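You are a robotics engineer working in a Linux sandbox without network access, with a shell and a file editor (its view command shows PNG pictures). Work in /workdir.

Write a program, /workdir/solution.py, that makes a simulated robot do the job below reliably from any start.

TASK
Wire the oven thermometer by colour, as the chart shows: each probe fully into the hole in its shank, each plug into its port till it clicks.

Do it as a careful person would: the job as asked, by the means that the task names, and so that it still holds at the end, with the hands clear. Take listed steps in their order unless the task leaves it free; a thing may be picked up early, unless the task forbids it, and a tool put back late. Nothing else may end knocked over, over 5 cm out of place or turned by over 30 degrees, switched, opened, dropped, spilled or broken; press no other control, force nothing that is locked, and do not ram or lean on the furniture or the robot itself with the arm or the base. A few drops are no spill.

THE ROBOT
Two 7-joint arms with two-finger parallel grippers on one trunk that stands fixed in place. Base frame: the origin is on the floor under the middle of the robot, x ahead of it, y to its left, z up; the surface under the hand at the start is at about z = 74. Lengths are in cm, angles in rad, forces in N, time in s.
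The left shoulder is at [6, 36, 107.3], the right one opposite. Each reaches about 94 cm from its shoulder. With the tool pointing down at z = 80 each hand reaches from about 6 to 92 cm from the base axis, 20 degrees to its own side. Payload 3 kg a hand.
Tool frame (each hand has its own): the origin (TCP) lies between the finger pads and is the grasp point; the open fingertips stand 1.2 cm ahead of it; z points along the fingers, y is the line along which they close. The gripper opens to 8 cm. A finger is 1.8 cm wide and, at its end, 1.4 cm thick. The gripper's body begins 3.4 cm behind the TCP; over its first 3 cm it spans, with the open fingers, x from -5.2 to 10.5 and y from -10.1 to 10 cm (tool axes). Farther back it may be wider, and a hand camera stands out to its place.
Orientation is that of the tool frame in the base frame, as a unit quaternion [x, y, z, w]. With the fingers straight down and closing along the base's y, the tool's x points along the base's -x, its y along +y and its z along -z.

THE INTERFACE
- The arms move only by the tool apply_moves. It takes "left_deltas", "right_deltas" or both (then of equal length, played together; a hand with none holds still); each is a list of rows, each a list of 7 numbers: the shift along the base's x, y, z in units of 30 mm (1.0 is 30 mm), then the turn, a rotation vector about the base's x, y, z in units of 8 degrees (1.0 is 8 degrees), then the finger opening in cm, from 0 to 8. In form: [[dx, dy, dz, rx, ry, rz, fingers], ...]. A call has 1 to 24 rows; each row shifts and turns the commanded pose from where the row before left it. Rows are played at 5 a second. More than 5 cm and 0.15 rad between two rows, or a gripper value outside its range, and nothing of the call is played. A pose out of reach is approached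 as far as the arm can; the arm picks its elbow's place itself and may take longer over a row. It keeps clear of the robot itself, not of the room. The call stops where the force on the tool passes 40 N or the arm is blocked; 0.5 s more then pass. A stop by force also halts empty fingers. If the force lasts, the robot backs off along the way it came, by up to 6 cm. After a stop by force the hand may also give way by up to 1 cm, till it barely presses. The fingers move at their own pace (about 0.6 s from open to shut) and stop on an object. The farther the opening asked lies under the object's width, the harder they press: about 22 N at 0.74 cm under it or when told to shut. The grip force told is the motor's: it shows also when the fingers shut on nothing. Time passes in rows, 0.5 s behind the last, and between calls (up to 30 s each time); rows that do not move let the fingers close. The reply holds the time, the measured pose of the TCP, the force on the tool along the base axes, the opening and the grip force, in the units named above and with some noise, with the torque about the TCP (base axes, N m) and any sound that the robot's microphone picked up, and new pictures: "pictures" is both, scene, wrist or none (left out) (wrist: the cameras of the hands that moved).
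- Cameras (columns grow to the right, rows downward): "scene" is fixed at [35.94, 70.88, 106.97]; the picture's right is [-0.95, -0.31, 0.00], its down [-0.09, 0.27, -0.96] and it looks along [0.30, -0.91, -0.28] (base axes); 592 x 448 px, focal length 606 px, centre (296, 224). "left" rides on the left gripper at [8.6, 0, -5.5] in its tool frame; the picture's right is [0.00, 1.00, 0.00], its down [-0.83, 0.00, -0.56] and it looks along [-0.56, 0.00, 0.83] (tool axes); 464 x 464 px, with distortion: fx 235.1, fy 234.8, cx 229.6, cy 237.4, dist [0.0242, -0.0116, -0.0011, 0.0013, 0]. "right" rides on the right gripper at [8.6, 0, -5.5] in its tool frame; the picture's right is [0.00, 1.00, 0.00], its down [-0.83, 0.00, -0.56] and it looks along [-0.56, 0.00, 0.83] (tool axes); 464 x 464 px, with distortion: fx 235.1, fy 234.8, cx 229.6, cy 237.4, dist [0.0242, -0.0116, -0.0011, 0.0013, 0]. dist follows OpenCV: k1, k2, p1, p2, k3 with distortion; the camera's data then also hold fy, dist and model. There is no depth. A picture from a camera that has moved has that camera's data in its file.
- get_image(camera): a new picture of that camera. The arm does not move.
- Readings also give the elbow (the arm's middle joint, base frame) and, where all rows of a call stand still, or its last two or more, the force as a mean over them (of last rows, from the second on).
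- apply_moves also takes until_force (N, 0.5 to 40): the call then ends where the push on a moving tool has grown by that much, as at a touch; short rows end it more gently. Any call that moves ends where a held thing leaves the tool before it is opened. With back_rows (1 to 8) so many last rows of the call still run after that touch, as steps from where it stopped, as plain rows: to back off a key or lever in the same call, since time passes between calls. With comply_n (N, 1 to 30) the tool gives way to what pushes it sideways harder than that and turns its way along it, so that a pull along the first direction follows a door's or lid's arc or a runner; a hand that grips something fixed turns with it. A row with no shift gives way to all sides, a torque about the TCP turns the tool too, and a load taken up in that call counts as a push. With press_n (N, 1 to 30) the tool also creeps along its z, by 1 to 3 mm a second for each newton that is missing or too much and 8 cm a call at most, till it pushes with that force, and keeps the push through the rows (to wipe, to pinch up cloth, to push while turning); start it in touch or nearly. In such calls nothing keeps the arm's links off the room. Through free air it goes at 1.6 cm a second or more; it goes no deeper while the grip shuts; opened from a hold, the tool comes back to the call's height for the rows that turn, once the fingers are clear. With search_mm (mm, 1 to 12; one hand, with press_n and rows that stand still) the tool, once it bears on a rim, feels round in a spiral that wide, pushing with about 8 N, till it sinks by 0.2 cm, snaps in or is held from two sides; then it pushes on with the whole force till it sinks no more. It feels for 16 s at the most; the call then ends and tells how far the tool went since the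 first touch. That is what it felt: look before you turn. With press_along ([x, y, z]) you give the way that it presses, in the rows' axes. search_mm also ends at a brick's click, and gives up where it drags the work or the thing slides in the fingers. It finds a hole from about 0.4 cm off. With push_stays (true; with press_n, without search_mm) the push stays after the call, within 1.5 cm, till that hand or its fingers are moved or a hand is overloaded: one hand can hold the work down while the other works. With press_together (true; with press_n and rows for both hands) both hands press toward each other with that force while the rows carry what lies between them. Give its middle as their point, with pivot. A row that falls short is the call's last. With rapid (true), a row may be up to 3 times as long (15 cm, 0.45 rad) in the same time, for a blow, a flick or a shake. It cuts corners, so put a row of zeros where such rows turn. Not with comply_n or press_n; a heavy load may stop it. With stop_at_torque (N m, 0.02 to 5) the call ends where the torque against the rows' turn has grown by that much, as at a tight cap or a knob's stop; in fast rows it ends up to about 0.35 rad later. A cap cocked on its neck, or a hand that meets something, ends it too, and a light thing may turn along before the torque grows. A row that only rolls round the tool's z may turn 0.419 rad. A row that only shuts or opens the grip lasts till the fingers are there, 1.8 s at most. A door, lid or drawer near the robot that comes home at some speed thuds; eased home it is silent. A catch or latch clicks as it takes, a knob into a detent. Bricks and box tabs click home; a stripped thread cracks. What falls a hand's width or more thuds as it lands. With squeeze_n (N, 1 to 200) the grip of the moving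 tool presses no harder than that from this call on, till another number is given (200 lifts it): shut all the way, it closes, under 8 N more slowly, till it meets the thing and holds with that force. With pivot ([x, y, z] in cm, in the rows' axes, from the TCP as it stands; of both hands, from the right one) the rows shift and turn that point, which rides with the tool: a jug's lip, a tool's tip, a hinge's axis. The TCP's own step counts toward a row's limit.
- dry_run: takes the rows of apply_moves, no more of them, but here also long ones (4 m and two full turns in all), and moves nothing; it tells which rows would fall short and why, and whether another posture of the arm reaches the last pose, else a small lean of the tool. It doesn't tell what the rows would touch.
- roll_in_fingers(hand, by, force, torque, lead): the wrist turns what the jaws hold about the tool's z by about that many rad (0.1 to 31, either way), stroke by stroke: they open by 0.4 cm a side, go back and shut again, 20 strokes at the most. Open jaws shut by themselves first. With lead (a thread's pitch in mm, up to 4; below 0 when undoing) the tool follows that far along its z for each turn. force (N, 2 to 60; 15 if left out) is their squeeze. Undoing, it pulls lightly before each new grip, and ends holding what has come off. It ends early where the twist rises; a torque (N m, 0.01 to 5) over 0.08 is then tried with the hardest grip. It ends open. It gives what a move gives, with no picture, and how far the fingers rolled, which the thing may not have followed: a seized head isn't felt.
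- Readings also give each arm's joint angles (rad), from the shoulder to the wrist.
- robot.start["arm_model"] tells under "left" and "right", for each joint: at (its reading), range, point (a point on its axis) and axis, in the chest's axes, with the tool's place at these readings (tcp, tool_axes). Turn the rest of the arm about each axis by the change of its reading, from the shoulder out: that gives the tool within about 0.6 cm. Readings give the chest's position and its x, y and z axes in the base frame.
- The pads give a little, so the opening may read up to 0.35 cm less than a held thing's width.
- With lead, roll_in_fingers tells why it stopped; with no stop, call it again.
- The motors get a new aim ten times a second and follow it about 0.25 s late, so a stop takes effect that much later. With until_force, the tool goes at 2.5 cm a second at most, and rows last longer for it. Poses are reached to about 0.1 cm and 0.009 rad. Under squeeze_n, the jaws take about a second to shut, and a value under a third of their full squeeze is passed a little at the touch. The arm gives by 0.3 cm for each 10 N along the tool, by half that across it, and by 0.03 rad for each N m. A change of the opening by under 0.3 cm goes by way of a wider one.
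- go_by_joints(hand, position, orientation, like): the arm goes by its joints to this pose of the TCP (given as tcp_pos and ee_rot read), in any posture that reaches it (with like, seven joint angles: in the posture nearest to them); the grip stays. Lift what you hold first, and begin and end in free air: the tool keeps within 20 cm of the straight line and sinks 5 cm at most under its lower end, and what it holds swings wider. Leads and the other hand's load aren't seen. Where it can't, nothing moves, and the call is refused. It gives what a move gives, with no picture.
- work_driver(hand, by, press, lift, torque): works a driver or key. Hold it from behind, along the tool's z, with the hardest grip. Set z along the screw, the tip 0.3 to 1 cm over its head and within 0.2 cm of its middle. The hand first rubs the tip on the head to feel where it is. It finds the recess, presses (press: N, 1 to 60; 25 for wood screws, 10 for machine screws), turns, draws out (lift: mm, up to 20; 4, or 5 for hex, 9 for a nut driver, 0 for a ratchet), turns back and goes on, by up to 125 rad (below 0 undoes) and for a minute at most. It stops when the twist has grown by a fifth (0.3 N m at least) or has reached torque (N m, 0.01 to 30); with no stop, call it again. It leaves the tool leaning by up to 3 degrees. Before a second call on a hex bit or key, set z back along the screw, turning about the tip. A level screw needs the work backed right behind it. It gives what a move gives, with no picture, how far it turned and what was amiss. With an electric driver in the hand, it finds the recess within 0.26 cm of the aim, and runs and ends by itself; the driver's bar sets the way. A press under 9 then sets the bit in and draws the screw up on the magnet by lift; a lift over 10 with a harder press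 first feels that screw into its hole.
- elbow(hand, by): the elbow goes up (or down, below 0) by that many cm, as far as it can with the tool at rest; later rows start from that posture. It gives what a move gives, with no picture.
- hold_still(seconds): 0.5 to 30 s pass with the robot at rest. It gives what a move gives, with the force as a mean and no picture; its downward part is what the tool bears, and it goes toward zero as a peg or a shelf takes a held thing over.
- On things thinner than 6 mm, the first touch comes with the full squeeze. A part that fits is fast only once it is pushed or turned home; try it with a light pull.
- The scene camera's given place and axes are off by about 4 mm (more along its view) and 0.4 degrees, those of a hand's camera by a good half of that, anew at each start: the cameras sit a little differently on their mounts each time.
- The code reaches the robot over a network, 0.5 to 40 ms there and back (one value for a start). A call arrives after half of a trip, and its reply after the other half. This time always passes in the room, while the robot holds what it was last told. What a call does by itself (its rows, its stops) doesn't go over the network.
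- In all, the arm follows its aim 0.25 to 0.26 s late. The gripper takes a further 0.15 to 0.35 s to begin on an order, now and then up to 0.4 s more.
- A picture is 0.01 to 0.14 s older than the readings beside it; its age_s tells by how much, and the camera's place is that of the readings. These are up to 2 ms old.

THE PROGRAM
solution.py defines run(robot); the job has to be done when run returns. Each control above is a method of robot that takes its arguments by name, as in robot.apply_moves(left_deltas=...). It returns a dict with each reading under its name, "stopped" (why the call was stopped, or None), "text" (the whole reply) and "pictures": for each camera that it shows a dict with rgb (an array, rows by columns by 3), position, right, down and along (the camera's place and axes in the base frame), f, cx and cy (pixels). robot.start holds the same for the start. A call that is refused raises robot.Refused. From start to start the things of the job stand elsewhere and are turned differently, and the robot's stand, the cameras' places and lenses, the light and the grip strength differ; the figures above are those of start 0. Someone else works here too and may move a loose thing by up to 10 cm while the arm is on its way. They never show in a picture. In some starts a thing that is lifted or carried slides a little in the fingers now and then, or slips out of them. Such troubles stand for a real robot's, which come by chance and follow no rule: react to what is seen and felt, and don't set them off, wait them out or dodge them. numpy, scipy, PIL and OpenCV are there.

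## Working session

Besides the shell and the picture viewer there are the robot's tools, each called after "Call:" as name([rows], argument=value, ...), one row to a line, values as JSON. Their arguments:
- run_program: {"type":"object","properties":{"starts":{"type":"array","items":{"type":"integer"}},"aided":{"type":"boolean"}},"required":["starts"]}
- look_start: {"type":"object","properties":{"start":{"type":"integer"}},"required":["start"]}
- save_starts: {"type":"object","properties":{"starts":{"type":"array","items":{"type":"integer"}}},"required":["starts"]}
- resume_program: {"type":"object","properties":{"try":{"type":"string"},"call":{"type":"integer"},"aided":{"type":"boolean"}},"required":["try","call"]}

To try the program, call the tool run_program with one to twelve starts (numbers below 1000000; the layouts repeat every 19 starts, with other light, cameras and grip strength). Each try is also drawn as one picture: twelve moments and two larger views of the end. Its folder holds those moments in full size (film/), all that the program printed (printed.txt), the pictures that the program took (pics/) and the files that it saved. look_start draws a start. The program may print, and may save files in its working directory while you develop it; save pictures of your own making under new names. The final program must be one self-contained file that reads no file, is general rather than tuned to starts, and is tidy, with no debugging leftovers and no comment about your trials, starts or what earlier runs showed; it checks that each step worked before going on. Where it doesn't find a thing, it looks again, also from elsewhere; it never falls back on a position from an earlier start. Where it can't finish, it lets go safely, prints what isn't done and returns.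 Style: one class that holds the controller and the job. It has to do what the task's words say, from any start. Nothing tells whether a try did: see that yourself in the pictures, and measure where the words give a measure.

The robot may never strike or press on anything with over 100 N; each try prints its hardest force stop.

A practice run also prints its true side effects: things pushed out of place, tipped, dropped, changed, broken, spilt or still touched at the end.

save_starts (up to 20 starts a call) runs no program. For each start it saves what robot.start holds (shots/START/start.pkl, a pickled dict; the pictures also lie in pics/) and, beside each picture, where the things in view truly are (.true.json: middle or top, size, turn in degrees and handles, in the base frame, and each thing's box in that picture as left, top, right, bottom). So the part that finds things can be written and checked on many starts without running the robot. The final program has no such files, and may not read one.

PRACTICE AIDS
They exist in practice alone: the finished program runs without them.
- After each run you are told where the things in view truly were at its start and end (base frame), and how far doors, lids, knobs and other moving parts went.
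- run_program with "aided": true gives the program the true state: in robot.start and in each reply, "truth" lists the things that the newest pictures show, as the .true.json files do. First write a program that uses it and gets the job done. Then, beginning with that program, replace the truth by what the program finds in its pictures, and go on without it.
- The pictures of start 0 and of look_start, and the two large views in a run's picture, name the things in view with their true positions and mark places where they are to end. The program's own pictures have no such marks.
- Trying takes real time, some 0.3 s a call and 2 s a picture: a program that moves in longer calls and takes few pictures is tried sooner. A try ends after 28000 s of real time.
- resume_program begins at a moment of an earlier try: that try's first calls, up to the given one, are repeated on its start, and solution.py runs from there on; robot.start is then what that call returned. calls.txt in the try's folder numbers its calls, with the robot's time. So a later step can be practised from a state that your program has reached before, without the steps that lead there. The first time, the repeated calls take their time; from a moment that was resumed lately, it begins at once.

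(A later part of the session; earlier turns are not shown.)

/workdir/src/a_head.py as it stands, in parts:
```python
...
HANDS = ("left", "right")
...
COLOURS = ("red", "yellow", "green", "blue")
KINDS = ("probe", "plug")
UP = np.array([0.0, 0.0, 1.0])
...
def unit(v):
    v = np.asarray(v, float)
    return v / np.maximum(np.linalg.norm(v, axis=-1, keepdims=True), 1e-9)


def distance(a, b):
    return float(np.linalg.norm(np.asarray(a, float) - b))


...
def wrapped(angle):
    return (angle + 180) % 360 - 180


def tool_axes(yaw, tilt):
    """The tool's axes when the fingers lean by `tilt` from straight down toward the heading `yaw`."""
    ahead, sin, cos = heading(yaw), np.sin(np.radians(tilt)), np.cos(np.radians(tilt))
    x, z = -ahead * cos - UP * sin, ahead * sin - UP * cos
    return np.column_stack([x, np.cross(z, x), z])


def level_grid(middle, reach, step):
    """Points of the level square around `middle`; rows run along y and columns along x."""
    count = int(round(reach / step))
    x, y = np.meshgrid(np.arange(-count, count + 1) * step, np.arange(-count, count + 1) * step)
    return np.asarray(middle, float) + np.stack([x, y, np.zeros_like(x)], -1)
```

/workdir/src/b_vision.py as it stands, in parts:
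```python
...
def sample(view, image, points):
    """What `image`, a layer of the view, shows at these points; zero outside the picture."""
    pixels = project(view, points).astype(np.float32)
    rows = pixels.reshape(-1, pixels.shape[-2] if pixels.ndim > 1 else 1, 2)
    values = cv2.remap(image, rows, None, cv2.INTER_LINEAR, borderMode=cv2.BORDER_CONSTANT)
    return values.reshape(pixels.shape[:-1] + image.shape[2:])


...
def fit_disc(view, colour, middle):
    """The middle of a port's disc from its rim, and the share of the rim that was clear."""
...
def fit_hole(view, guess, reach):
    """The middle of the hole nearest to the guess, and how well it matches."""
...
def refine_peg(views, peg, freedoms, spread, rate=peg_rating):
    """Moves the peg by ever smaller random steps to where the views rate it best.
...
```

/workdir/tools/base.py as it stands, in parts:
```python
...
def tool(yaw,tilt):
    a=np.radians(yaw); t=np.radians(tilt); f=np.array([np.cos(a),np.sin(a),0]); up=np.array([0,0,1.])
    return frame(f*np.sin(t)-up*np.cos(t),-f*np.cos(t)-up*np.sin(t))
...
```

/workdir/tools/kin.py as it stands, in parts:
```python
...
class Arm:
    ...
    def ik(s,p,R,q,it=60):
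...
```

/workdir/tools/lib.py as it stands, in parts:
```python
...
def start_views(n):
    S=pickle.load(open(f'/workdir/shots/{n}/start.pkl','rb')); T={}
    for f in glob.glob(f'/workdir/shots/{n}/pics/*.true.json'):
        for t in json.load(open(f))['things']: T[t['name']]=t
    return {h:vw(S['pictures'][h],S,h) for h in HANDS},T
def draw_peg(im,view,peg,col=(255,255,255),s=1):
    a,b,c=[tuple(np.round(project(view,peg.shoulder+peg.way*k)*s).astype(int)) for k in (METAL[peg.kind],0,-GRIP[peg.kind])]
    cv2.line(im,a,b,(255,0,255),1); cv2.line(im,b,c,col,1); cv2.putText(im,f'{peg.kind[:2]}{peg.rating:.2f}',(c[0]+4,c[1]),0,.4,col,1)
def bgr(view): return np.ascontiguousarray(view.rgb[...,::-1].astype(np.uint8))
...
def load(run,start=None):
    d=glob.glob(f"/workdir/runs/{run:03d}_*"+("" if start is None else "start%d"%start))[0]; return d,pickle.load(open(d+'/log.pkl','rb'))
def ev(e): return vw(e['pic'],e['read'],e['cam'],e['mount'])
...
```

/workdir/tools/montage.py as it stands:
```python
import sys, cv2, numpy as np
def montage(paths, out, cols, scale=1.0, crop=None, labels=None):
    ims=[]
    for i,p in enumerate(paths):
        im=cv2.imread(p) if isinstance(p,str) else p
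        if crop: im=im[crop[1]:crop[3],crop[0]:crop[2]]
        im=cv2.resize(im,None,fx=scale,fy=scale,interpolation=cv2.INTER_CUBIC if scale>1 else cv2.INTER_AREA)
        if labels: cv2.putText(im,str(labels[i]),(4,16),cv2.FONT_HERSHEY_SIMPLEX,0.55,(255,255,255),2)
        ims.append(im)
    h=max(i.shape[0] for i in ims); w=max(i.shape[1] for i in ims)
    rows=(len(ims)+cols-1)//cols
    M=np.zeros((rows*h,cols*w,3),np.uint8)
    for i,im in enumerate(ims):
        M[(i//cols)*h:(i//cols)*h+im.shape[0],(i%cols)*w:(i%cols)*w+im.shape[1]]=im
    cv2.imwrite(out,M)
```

View /workdir/view/a.png

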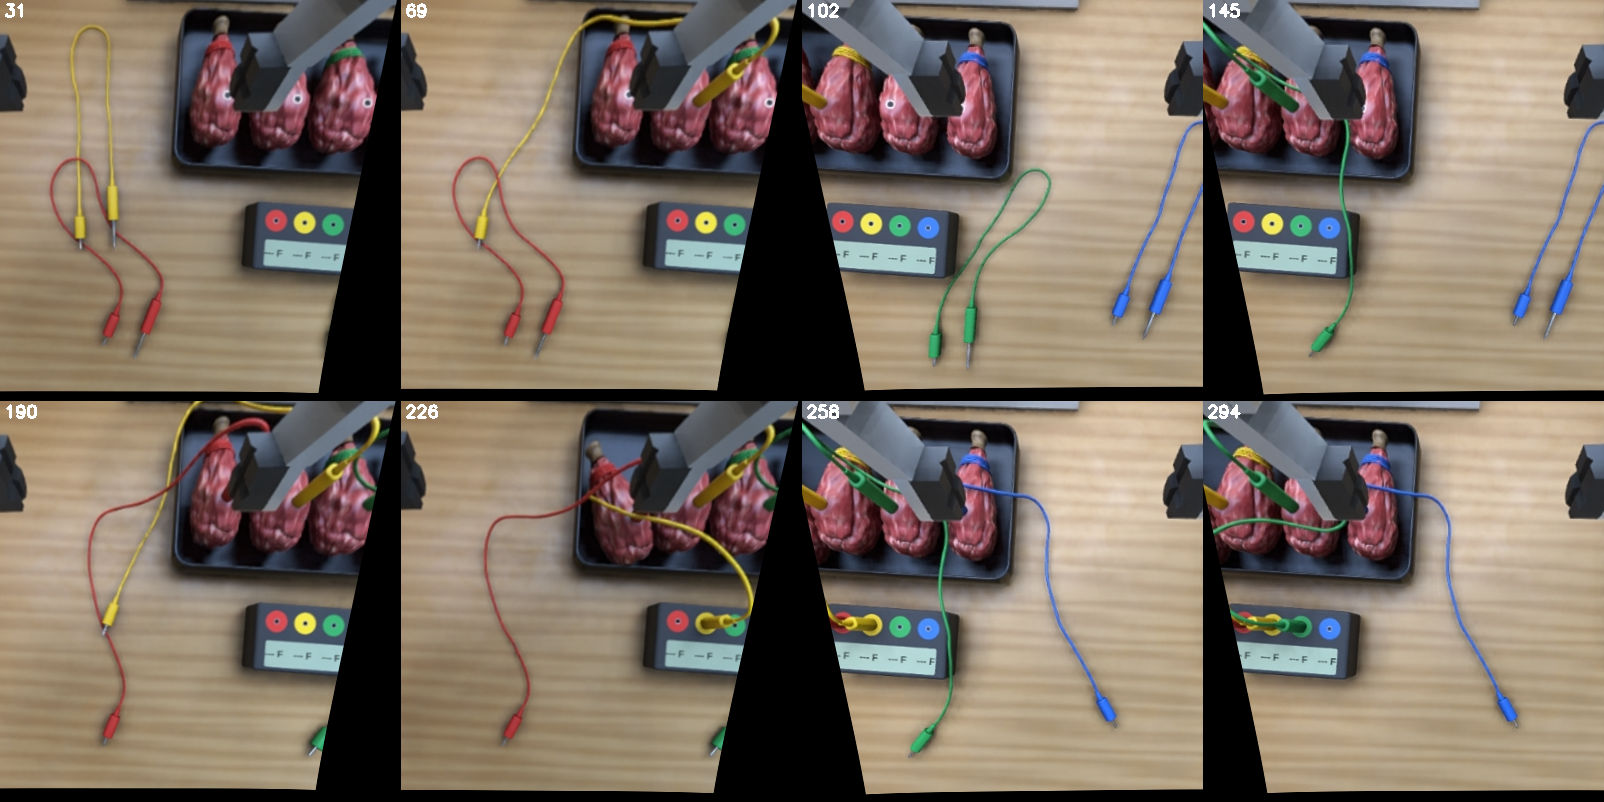

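```bash
cd /workdir && cat > tools/moved.py <<'EOF'
exec(open('/workdir/tools/lib.py').read())
for run in map(int,sys.argv[1:]):
    for d in sorted(glob.glob(f'/workdir/runs/{run:03d}_*')):
        L=pickle.load(open(d+'/log.pkl','rb')); first={};last={}
        for e in L:
            for t in e['truth'] or []:
                if 'centre' in t: first.setdefault(t['name'],t); last[t['name']]=t
        out=[]
        for n,t in first.items():
            if any(k in n for k in('probe','plug')): continue
            dd=distance(t['centre'],last[n]['centre']); dy=wrapped((last[n].get('yaw') or 0)-(t.get('yaw') or 0)); dt=(last[n].get('tilt') or 0)-(t.get('tilt') or 0)
            if dd>0.3 or abs(dy)>3 or abs(dt)>3: out.append(f'{n[:12]} {dd:.1f}cm {dy:.0f}deg tilt{dt:.0f}')
        e=L[10]; p=L[-1]['ports']; h=[x for x in L if x['holes']][5]['holes']
        print(d.split('/')[-1], 'yport-rhole',(p['yellow']-h['red'])[:2].round(1), 'gport-bhole',(p['green']-h['blue'])[:2].round(1), '|', '; '.join(out))
EOF
python3 tools/moved.py 7 8 9
```

```text
007_start13 yport-rhole [-10.   -6.5] gport-bhole [-9.8 11.1] | green-tied l 0.3cm 4deg tilt0
007_start2 yport-rhole [-9.7 -5.4] gport-bhole [-10.   11.9] | yellow-tied  0.3cm 6deg tilt0; green-tied l 0.1cm 5deg tilt0; blue-tied la 0.0cm -4deg tilt0
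007_start6 yport-rhole [-12.   -7.6] gport-bhole [-11.5   9.7] | blue-tied la 0.3cm 7deg tilt0; yellow tomat 9.5cm 0deg tilt0
007_start8 yport-rhole [-10.4  -6.4] gport-bhole [-10.8  10.9] | 
008_start0 yport-rhole [-11.9  -9.4] gport-bhole [-10.7   7.8] | yellow-tied  0.3cm 6deg tilt0; blue-tied la 0.2cm 6deg tilt0; yellow tomat 9.5cm 0deg tilt0
008_start1 yport-rhole [-11.5  -7.6] gport-bhole [-10.9   9.8] | yellow-tied  0.3cm -5deg tilt0; yellow tomat 9.5cm 0deg tilt0
008_start10 yport-rhole [-12.6  -8.6] gport-bhole [-10.6   8.8] | yellow-tied  0.6cm -10deg tilt0; yellow tomat 9.5cm 0deg tilt0
008_start11 yport-rhole [-12.   -9.6] gport-bhole [-11.2   7.7] | 
008_start12 yport-rhole [-11.3 -10.1] gport-bhole [-10.7   7.2] | red-tied lam 2.0cm 4deg tilt32
008_start14 yport-rhole [-11.1  -7.4] gport-bhole [-11.4   9.8] | yellow-tied  3.6cm 45deg tilt64; red-tied lam 0.9cm 34deg tilt0; yellow tomat 9.5cm 0deg tilt0
008_start15 yport-rhole [-11.2  -9.9] gport-bhole [-11.5   7.5] | 
008_start3 yport-rhole [-10.8  -6.2] gport-bhole [-10.6   9.8] | red-tied lam 3.0cm 17deg tilt65; yellow tomat 9.5cm 0deg tilt0
008_start4 yport-rhole [ -9.9 -11. ] gport-bhole [-10.    6.2] | green-tied l 0.3cm 5deg tilt0; red-tied lam 0.1cm 4deg tilt0
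008_start5 yport-rhole [-10.3 -10.7] gport-bhole [-10.4   6.6] | 
008_start7 yport-rhole [-10.7 -10.5] gport-bhole [-11.9   6.8] | yellow tomat 9.5cm 0deg tilt0
008_start9 yport-rhole [-11.1  -8. ] gport-bhole [-11.3   9.3] | yellow-tied  0.4cm 8deg tilt0; blue-tied la 2.2cm 13deg tilt0
009_start11 yport-rhole [-12.2  -9.6] gport-bhole [-11.3   7.8] | yellow-tied  0.2cm -4deg tilt0; red-tied lam 2.3cm 24deg tilt0
009_start12 yport-rhole [-11.  -10.1] gport-bhole [-10.6   7.2] | yellow tomat 9.5cm 0deg tilt0
009_start14 yport-rhole [-11.2  -7.6] gport-bhole [-11.3   9.9] | yellow-tied  1.9cm 12deg tilt47; red-tied lam 0.3cm -4deg tilt0; yellow tomat 9.5cm 0deg tilt0
009_start2 yport-rhole [-9.9 -5.4] gport-bhole [-10.1  12. ] | blue-tied la 0.3cm 5deg tilt0
009_start3 yport-rhole [-10.8  -6.1] gport-bhole [-10.5  10.2] | 
009_start9 yport-rhole [-10.9  -8.1] gport-bhole [-11.3   9.3] | blue-tied la 0.2cm 4deg tilt0
```

```bash
cd /workdir && cat > tools/top.py <<'EOF'
exec(open('/workdir/tools/lib.py').read())
def topdown(e,reach=34,step=0.14,cy=0,z=0.5,cx=3):
    v=ev(e); mid=np.mean(list(e['ports'].values()),0)
    g=level_grid([mid[0]+cx,mid[1]+cy,e['table']+z],reach,step)
    im=sample(v,v.rgb,g)[...,::-1].astype(np.uint8)
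    return np.ascontiguousarray(im.transpose(1,0,2)[::-1,::-1])
if __name__=='__main__':
    # top.py N_SEATED RUN [RUN..]: first search view with that many seated
    n=int(sys.argv[1]); ims=[];lab=[]
    for run in map(int,sys.argv[2:]):
        for d in sorted(glob.glob(f'/workdir/runs/{run:03d}_*')):
            L=pickle.load(open(d+'/log.pkl','rb'))
            E=[e for e in L if e['tag'].startswith('look_at<search') and len(e['seated'])==n]
            if E: e=E[0]; ims.append(topdown(e,22,0.17,cy=12 if e['cam']=='left' else -12,cx=4)); lab.append(d.split('/')[-1])
    montage(ims,'/workdir/view/a.png',6,1.0,None,labels=lab)
EOF
python3 tools/top.py 4 8 9
```

```text
(no output)
```

View /workdir/view/a.png

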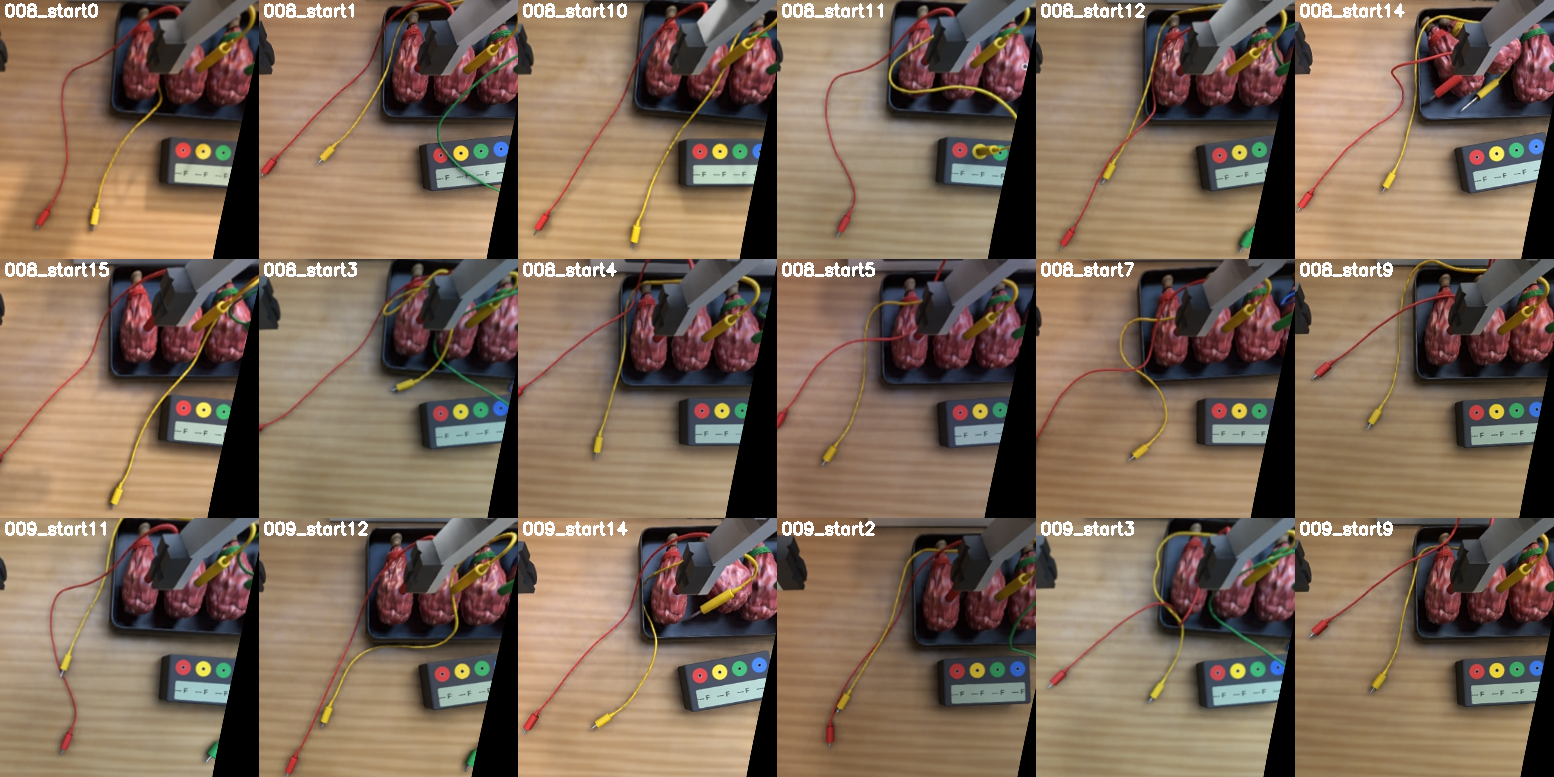

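```bash
cd /workdir && cat tools/kin.py; python3 - <<'EOF'
exec(open('/workdir/tools/lib.py').read())
S=pickle.load(open('shots/0/start.pkl','rb'))
for j in S['arm_model']['left']['joints'] if isinstance(S['arm_model']['left'],dict) and 'joints' in S['arm_model']['left'] else S['arm_model']['left']: print(j)
for n in range(19):
    V,T=start_views(n); S=pickle.load(open(f'shots/{n}/start.pkl','rb'))
    th=[t for k,t in T.items() if 'thermometer' in k][0]
    c=np.array(th['centre'])
    print(n,np.round(S['chest position'],1),c[:2],th['yaw'],{k.split()[0][0]+k.split()[1][1]:tuple((np.array(t['centre'])-c)[:2].round().astype(int).tolist()) for k,t in sorted(T.items()) if k.endswith(('probe','plug'))})
EOF
grep -h "unreached" runs/00[789]*/dev.txt | cut -c1-330 | head -12
```

```text
import numpy as np
from scipy.spatial.transform import Rotation as Rot
def rodr(a,t):
    K=np.array([[0,-a[2],a[1]],[a[2],0,-a[0]],[-a[1],a[0],0]]); return np.eye(3)+np.sin(t)*K+(1-np.cos(t))*K@K
class Arm:
    def __init__(s,start,h):
        m=start['arm_model'][h]; s.at=np.array(m['at']); s.rng=np.array(m['range'])
        C=np.array(start['chest axes']).T; c=np.array(start['chest position'])
        s.pt=np.array(m['point'])@C.T+c; s.ax=np.array(m['axis'])@C.T; s.ax/=np.linalg.norm(s.ax,axis=1)[:,None]
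        s.tcp=C@np.array(m['tcp'])+c; s.R0=Rot.from_matrix(C@np.array(m['tool_axes']).T).as_matrix()
    def fk(s,q):
        R=np.eye(3); t=np.zeros(3); P=[];A=[]
        for i in range(7):
            P.append(R@s.pt[i]+t); A.append(R@s.ax[i])
            Ri=rodr(s.ax[i],q[i]-s.at[i]); t=t+R@(s.pt[i]-Ri@s.pt[i]); R=R@Ri
        return R@s.tcp+t,R@s.R0,np.array(P),np.array(A)
    def ik(s,p,R,q,it=60):
        q=np.array(q,float)
        for _ in range(it):
            p1,R1,P,A=s.fk(q); e=np.r_[(p-p1)/30,Rot.from_matrix(R@R1.T).as_rotvec()]
            if np.linalg.norm(e)<1e-3: return q,True
            J=np.vstack([np.cross(A,p1-P).T/30,A.T])
            dq=J.T@np.linalg.solve(J@J.T+2e-3*np.eye(6),e); dq*=min(1,.4/np.abs(dq).max())
            q=np.clip(q+dq,s.rng[:,0]+.03,s.rng[:,1]-.03)
        return q,False
at
range
point
axis
slides
tcp
tool_axes
0 [ -0.    0.  107.3] [58.2 -5.6] -94.0 {'bl': (-13, -24), 'br': (-10, -27), 'gl': (-1, -15), 'gr': (-2, -19), 'rl': (-9, 27), 'rr': (-10, 22), 'yl': (-10, 16), 'yr': (-9, 12)}
1 [  0.   -0.  107.3] [62.7  7.5] -84.0 {'bl': (-1, -28), 'br': (2, -31), 'gl': (-11, -14), 'gr': (-7, -16), 'rl': (-1, 32), 'rr': (0, 27), 'yl': (2, 22), 'yr': (2, 18)}
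[122 222s] unreached right ([ 50.01 -23.27  75.54] -180.00 0) right hand would fall short: row 15, 16, 17 (row 15: joint 7 at its end (1 is at the shoulder); short by 1.8 cm and 0.454 rad; another posture of the arm reaches the last pose)
[123 222s] unreached right ([ 50.01 -24.77  75.54] -180.00 0) right hand would fall short: row 15, 16, 17 (row 15: joint 2, 7 at its end (1 is at the shoulder); short by 1.5 cm and 0.419 rad; another posture of the arm reaches the last pose)
[124 222s] unreached right ([ 49.71 -23.27  75.54] -180.00 0) right hand would fall short: row 15, 16, 17 (row 15: joint 7 at its end (1 is at the shoulder); short by 1.9 cm and 0.454 rad; another posture of the arm reaches the last pose)
[125 222s] unreached right ([ 49.71 -24.77  75.54] -180.00 0) right hand would fall short: row 15, 16, 17 (row 15: joint 2, 7 at its end (1 is at the shoulder); short by 1.6 cm and 0.401 rad; another posture of the arm reaches the last pose)
[126 222s] unreached right ([ 50.31 -23.27  75.54] -180.00 0) right hand would fall short: row 15, 16, 17 (row 15: joint 7 at its end (1 is at the shoulder); short by 1.7 cm and 0.454 rad; another posture of the arm reaches the last pose)
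[127 222s] unreached right ([ 50.31 -24.77  75.54] -180.00 0) right hand would fall short: row 15, 16, 17 (row 15: joint 2, 7 at its end (1 is at the shoulder); short by 1.4 cm and 0.419 rad; another posture of the arm reaches the last pose)
[128 222s] unreached right ([ 49.41 -23.27  75.54] -180.00 0) right hand would fall short: row 15, 16, 17 (row 15: joint 7 at its end (1 is at the shoulder); short by 2.0 cm and 0.436 rad; another posture of the arm reaches the last pose)
[129 222s] unreached right ([ 49.41 -24.77  75.54] -180.00 0) right hand would fall short: row 15, 16, 17 (row 15: joint 2, 7 at its end (1 is at the shoulder); short by 1.7 cm and 0.401 rad; another posture of the arm reaches the last pose)
[130 222s] unreached right ([ 50.61 -23.27  75.54] -180.00 0) right hand would fall short: row 15, 16, 17 (row 15: joint 7 at its end (1 is at the shoulder); short by 1.5 cm and 0.454 rad; another posture of the arm reaches the last pose)
[131 222s] unreached right ([ 50.61 -24.77  75.54] -180.00 0) right hand would fall short: row 15, 16, 17 (row 15: joint 2, 7 at its end (1 is at the shoulder); short by 1.3 cm and 0.419 rad; another posture of the arm reaches the last pose)
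[132 222s] unreached right ([ 49.11 -23.27  75.54] -180.00 0) right hand would fall short: row 15, 16, 17 (row 15: joint 7 at its end (1 is at the shoulder); short by 2.1 cm and 0.436 rad; another posture of the arm reaches the last pose)
[133 222s] unreached right ([ 49.11 -24.77  75.54] -180.00 0) right hand would fall short: row 15, 16, 17 (row 15: joint 2, 7 at its end (1 is at the shoulder); short by 1.8 cm and 0.401 rad; another posture of the arm reaches the last pose)Traceback (most recent call last):
  File "<stdin>", line 6, in <module>
IndexError: list index out of range
```

```bash
cd /workdir && python3 - <<'EOF'
exec(open('/workdir/tools/lib.py').read())
ims=[];lab=[]
for n in (2,4,11,13):
    V,T=start_views(n)
    g=level_grid([45,0,74.3],48,0.25)
    im=np.zeros(g.shape,np.uint8)
    for h in HANDS:
        v=V[h]; m=(sample(v,v.seen,g)>.9)&((g[...,1]>-4) if h=='left' else (g[...,1]<=-4))
        im[m]=sample(v,v.rgb,g)[m][...,::-1]
    im=np.ascontiguousarray(im.transpose(1,0,2)[::-1,::-1])
    for x in (20,30,40): 
        r=int((93-x)/.25); cv2.line(im,(0,r),(20,r),(255,255,255),1); cv2.putText(im,str(x),(22,r),0,.4,(255,255,255))
    ims.append(im); lab.append(str(n))
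montage(ims,'/workdir/view/a.png',4,1.0,None,labels=lab)
EOF
```

```text
(no output)
```

View /workdir/view/a.png

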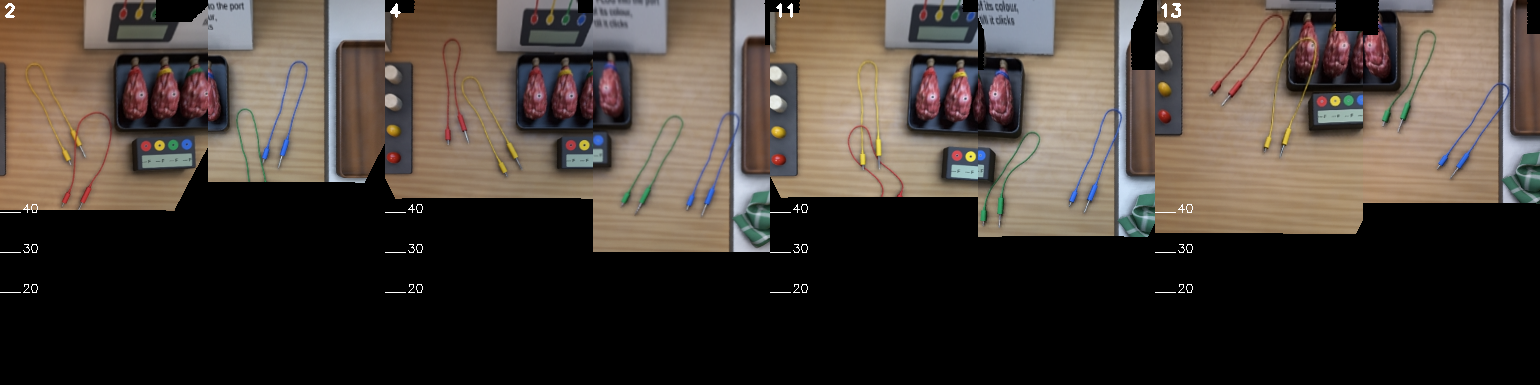

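```bash
cd /workdir && python3 - <<'EOF'
exec(open('/workdir/tools/lib.py').read())
from kin import Arm
for d in sorted(glob.glob('runs/00[78]_*')):
    L=pickle.load(open(d+'/log.pkl','rb'))
    E=[e for e in L if e['tag'].startswith('look_at<search')]; e=E[0]; v=ev(e); mid=np.mean(list(e['ports'].values()),0)
    xs=np.arange(10,50,.5); P=np.stack([xs,np.full_like(xs,mid[1]+14),np.full_like(xs,74)],-1)
    w=sample(v,v.warmth,P); s=sample(v,v.seen,P); ok=(w>.25*w[-5:].mean())&(s>.9)
    print(d[5:],mid[:2].round(1),'wood from',xs[ok].min(),'seen from',xs[s>.9].min(),end=' | ')
print()
S=pickle.load(open('shots/0/start.pkl','rb')); A=Arm(S,'left'); print(A.rng)
sh=np.array([6,36,107.3])
for yaw,tilt,z in ((0,0,75.5),(-25,0,75.5),(-25,0,91.5),(155,0,75.5),(-25,-45,75.5),(-55,22,92)):
    row=[]
    for x in (44,40,36,32,28,24):
        q=np.array(S['left_joint angles']); p0=np.array(S['left_tcp_pos']); p=np.array([x,14,z]); y=yaw if yaw<90 else yaw-360
        for s in np.linspace(0,1,12): q,ok=A.ik(p0+(p-p0)*s,tool_axes(y*s,tilt*s),q)
        ax=tool_axes(yaw,tilt); wr=p-20.7*ax[:,2]; b=sh-wr; lv=b-ax[:,2]*(b@ax[:,2])
        row.append(f"{x}:{'ok' if ok else 'NO'} d{np.linalg.norm(b-8.8*unit(lv)):.0f} q4={q[3]:.2f} q6={q[5]:.2f}")
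    print(yaw,tilt,z,row)
EOF
```

```text
007_start13 [66.2  3.2] wood from 46.5 seen from 46.5 | 007_start2 [56.2  8.5] wood from 36.5 seen from 36.5 | 007_start6 [64.9 -4.4] wood from 45.5 seen from 45.5 | 007_start8 [54.1  2.7] wood from 34.5 seen from 34.5 | 008_start0 [59.9 -5.7] wood from 40.0 seen from 40.0 | 008_start1 [64.4  7.6] wood from 45.0 seen from 45.0 | 008_start10 [59.9 11. ] wood from 40.0 seen from 40.0 | 008_start11 [53.7 -1.3] wood from 34.0 seen from 34.0 | 008_start12 [60.4  4.5] wood from 40.5 seen from 40.5 | 008_start14 [54.1 -0.2] wood from 34.5 seen from 34.5 | 008_start15 [55.6 10.4] wood from 36.5 seen from 36.5 | 008_start3 [59.9  1.1] wood from 40.0 seen from 40.0 | 008_start4 [56.3 -1.6] wood from 36.5 seen from 36.5 | 008_start5 [56.1 -0.3] wood from 36.5 seen from 36.5 | 008_start7 [ 54.6 -11. ] wood from 34.0 seen from 34.0 | 008_start9 [54.7 -3.2] wood from 34.5 seen from 34.5 | 
[[-2.86  2.86]
 [-1.73  1.73]
 [-2.86  2.86]
 [ 0.1   3.04]
 [-2.86  2.86]
 [-0.58  3.12]
 [-3.65  2.08]]
0 0 75.5 ['44:ok d37 q4=2.54 q6=0.17', '40:ok d34 q4=2.65 q6=0.11', '36:ok d30 q4=2.74 q6=0.05', '32:ok d28 q4=2.83 q6=-0.01', '28:ok d25 q4=2.91 q6=-0.07', '24:ok d23 q4=2.97 q6=-0.14']
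-25 0 75.5 ['44:ok d37 q4=2.54 q6=0.18', '40:ok d34 q4=2.65 q6=0.11', '36:ok d30 q4=2.74 q6=0.05', '32:ok d28 q4=2.83 q6=-0.01', '28:ok d25 q4=2.91 q6=-0.07', '24:ok d23 q4=2.97 q6=-0.14']
-25 0 91.5 ['44:ok d35 q4=2.59 q6=0.60', '40:ok d32 q4=2.70 q6=0.58', '36:ok d29 q4=2.80 q6=0.58', '32:ok d26 q4=2.90 q6=0.58', '28:ok d23 q4=2.98 q6=0.61', '24:NO d20 q4=3.01 q6=0.65']
155 0 75.5 ['44:ok d37 q4=2.52 q6=0.21', '40:ok d34 q4=2.63 q6=0.14', '36:ok d30 q4=2.72 q6=0.07', '32:ok d28 q4=2.81 q6=0.00', '28:ok d25 q4=2.90 q6=-0.07', '24:ok d23 q4=2.98 q6=-0.14']
-25 -45 75.5 ['44:ok d53 q4=1.94 q6=1.28', '40:ok d50 q4=2.08 q6=1.21', '36:ok d47 q4=2.21 q6=1.14', '32:ok d43 q4=2.32 q6=1.07', '28:ok d40 q4=2.43 q6=1.00', '24:ok d37 q4=2.53 q6=0.94']
-55 22 92 ['44:ok d29 q4=2.75 q6=0.18', '40:ok d25 q4=2.88 q6=0.13', '36:ok d22 q4=3.00 q6=0.08', '32:NO d18 q4=3.01 q6=0.12', '28:NO d15 q4=3.01 q6=0.32', '24:NO d13 q4=3.01 q6=0.83']
```

```bash
cd /workdir
cat > /tmp/w/fin.py <<'EOF'
exec(open('/workdir/tools/lib.py').read())
ims=[];lab=[]
for d in sorted(glob.glob('/workdir/runs/00[89]_*')):
    L=pickle.load(open(d+'/log.pkl','rb')); e=L[-1]; v=ev(e); row=[]; im=bgr(v)
    for kind in KINDS:
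        for c in COLOURS:
            s=(e['holes'] if kind=='probe' else e['ports'])[c]; still=np.zeros(3)
            p=SimpleNamespace(colour=c,kind=kind,shoulder=s.copy(),way=-UP,rating=0)
            q=refine_peg([v],p,[(v.tool[:,1],still),(UP,still)],0.3)
            sq=fit_hole(v,s,0.6)[1] if kind=='probe' else fit_disc(v,c,s)[1]
            row.append(f"{q.rating:.2f}/{q.shoulder[2]-s[2]:+.2f}/{sq:.1f}"); draw_peg(im,v,q)
    print(d[14:],' '.join(row)); ims.append(im); lab.append(d[14:])
montage([ims[i] for i in (0,1,4,8,12,16)],'/workdir/view/a.png',3,1.1,None,labels=[lab[i] for i in (0,1,4,8,12,16)])
EOF
python3 /tmp/w/fin.py
```

```text
008_start0 0.47/-0.04/0.1 0.69/+0.11/0.3 0.45/+0.15/0.3 -0.01/-0.59/-0.0 -0.42/+0.83/0.9 -0.09/-0.21/0.9 -0.25/+0.02/0.9 -0.08/+0.64/0.7
008_start1 0.55/-0.12/0.1 0.50/+0.12/0.3 0.64/+0.04/0.2 0.01/+0.07/-0.0 0.07/-0.37/0.6 0.10/+0.89/0.6 -0.21/+0.20/0.7 -0.23/+0.45/0.7
008_start10 0.51/-0.03/0.1 0.68/-0.34/0.2 0.49/+0.16/0.2 -0.03/-1.24/0.0 -0.37/+0.57/0.9 -0.12/-0.29/1.0 -0.23/+0.90/0.6 -0.19/+0.73/0.7
008_start11 0.71/+0.07/0.1 0.74/-0.05/0.2 0.00/-0.07/0.8 0.02/+0.62/-0.0 -0.20/+1.16/1.0 -0.09/+0.13/0.9 -0.29/+0.07/0.8 -0.32/+0.68/0.8
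008_start12 0.03/-0.48/0.5 0.68/-0.45/0.3 0.58/+0.08/0.3 0.03/+0.23/0.0 -0.01/+0.23/0.9 -0.00/+0.27/0.9 -0.16/+0.72/0.8 -0.00/-0.34/0.6
008_start14 0.09/+0.86/0.2 0.00/-0.09/0.2 0.59/+0.02/0.2 -0.02/+0.47/0.0 -0.21/+0.18/0.9 -0.01/+0.24/0.9 -0.14/+0.90/0.8 -0.23/+0.36/0.7
008_start15 0.40/+0.07/0.1 0.77/+0.28/0.3 0.30/+0.32/0.2 0.07/+0.97/-0.0 -0.37/-0.28/0.9 -0.08/-0.43/0.9 -0.29/+0.59/0.8 -0.19/+0.59/0.7
008_start3 -0.05/+0.05/0.3 0.71/+0.30/0.4 0.57/+0.16/0.2 -0.02/+0.34/-0.0 -0.26/+0.08/0.9 -0.01/+0.04/0.9 -0.34/+0.30/0.8 -0.34/+0.74/0.7
008_start4 0.68/-0.11/0.1 0.67/-0.09/0.3 0.57/-0.01/0.3 -0.03/-0.20/-0.0 -0.40/+0.25/0.8 -0.02/+0.03/0.9 -0.28/+0.23/0.8 -0.25/+0.66/0.7
008_start5 0.57/-0.16/0.1 0.66/-0.46/0.3 0.48/+0.02/0.3 0.02/+0.64/0.0 -0.40/+0.46/0.9 -0.01/+0.47/0.9 -0.26/-0.01/0.8 -0.23/+0.46/0.8
008_start7 0.52/-0.31/0.1 0.67/-0.30/0.3 0.28/+0.08/0.3 0.10/+0.24/-0.0 -0.35/+0.40/0.9 0.00/+0.08/0.9 -0.29/+0.24/0.8 -0.21/+0.50/0.8
008_start9 0.39/+0.01/0.2 0.69/-0.41/0.3 0.59/-0.00/0.3 0.05/+0.90/0.0 -0.33/+0.27/0.9 -0.01/+0.53/0.9 -0.20/+0.12/0.8 -0.17/+0.42/0.7
009_start11 0.54/+0.51/0.2 0.66/-0.27/0.2 0.64/+0.08/0.1 0.30/+0.18/0.2 0.20/-0.77/0.8 0.17/-0.87/0.8 -0.06/+0.33/0.7 -0.21/+0.42/0.7
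009_start12 0.63/-0.03/0.2 0.72/+0.31/0.2 0.50/-0.38/0.4 0.39/-0.28/0.3 0.21/-0.82/0.8 0.22/-1.17/0.7 -0.06/+0.49/0.7 -0.07/-0.82/0.7
009_start14 0.49/-0.12/0.3 0.09/-0.62/0.3 0.64/+0.04/0.1 0.39/+0.02/0.1 0.21/-1.03/0.8 0.20/-0.70/0.7 -0.06/+0.30/0.7 -0.03/-0.91/0.7
009_start2 0.40/-0.15/0.1 0.59/+0.25/0.3 0.47/+0.12/0.4 0.48/+0.03/0.3 0.20/-0.58/0.8 0.22/-0.78/0.7 -0.10/+0.27/0.7 -0.16/+0.23/0.7
009_start3 0.49/+0.34/0.2 0.52/+0.16/0.1 0.52/-0.20/0.3 0.55/+0.11/0.1 0.18/-0.95/0.8 0.21/-0.91/0.8 0.21/-0.98/0.7 -0.10/-0.87/0.7
009_start9 0.45/+0.04/0.2 0.82/+0.03/0.2 0.67/+0.04/0.2 0.27/-0.05/0.3 0.22/-0.78/0.8 0.23/-0.98/0.7 -0.08/+0.27/0.7 -0.15/+0.08/0.7
```

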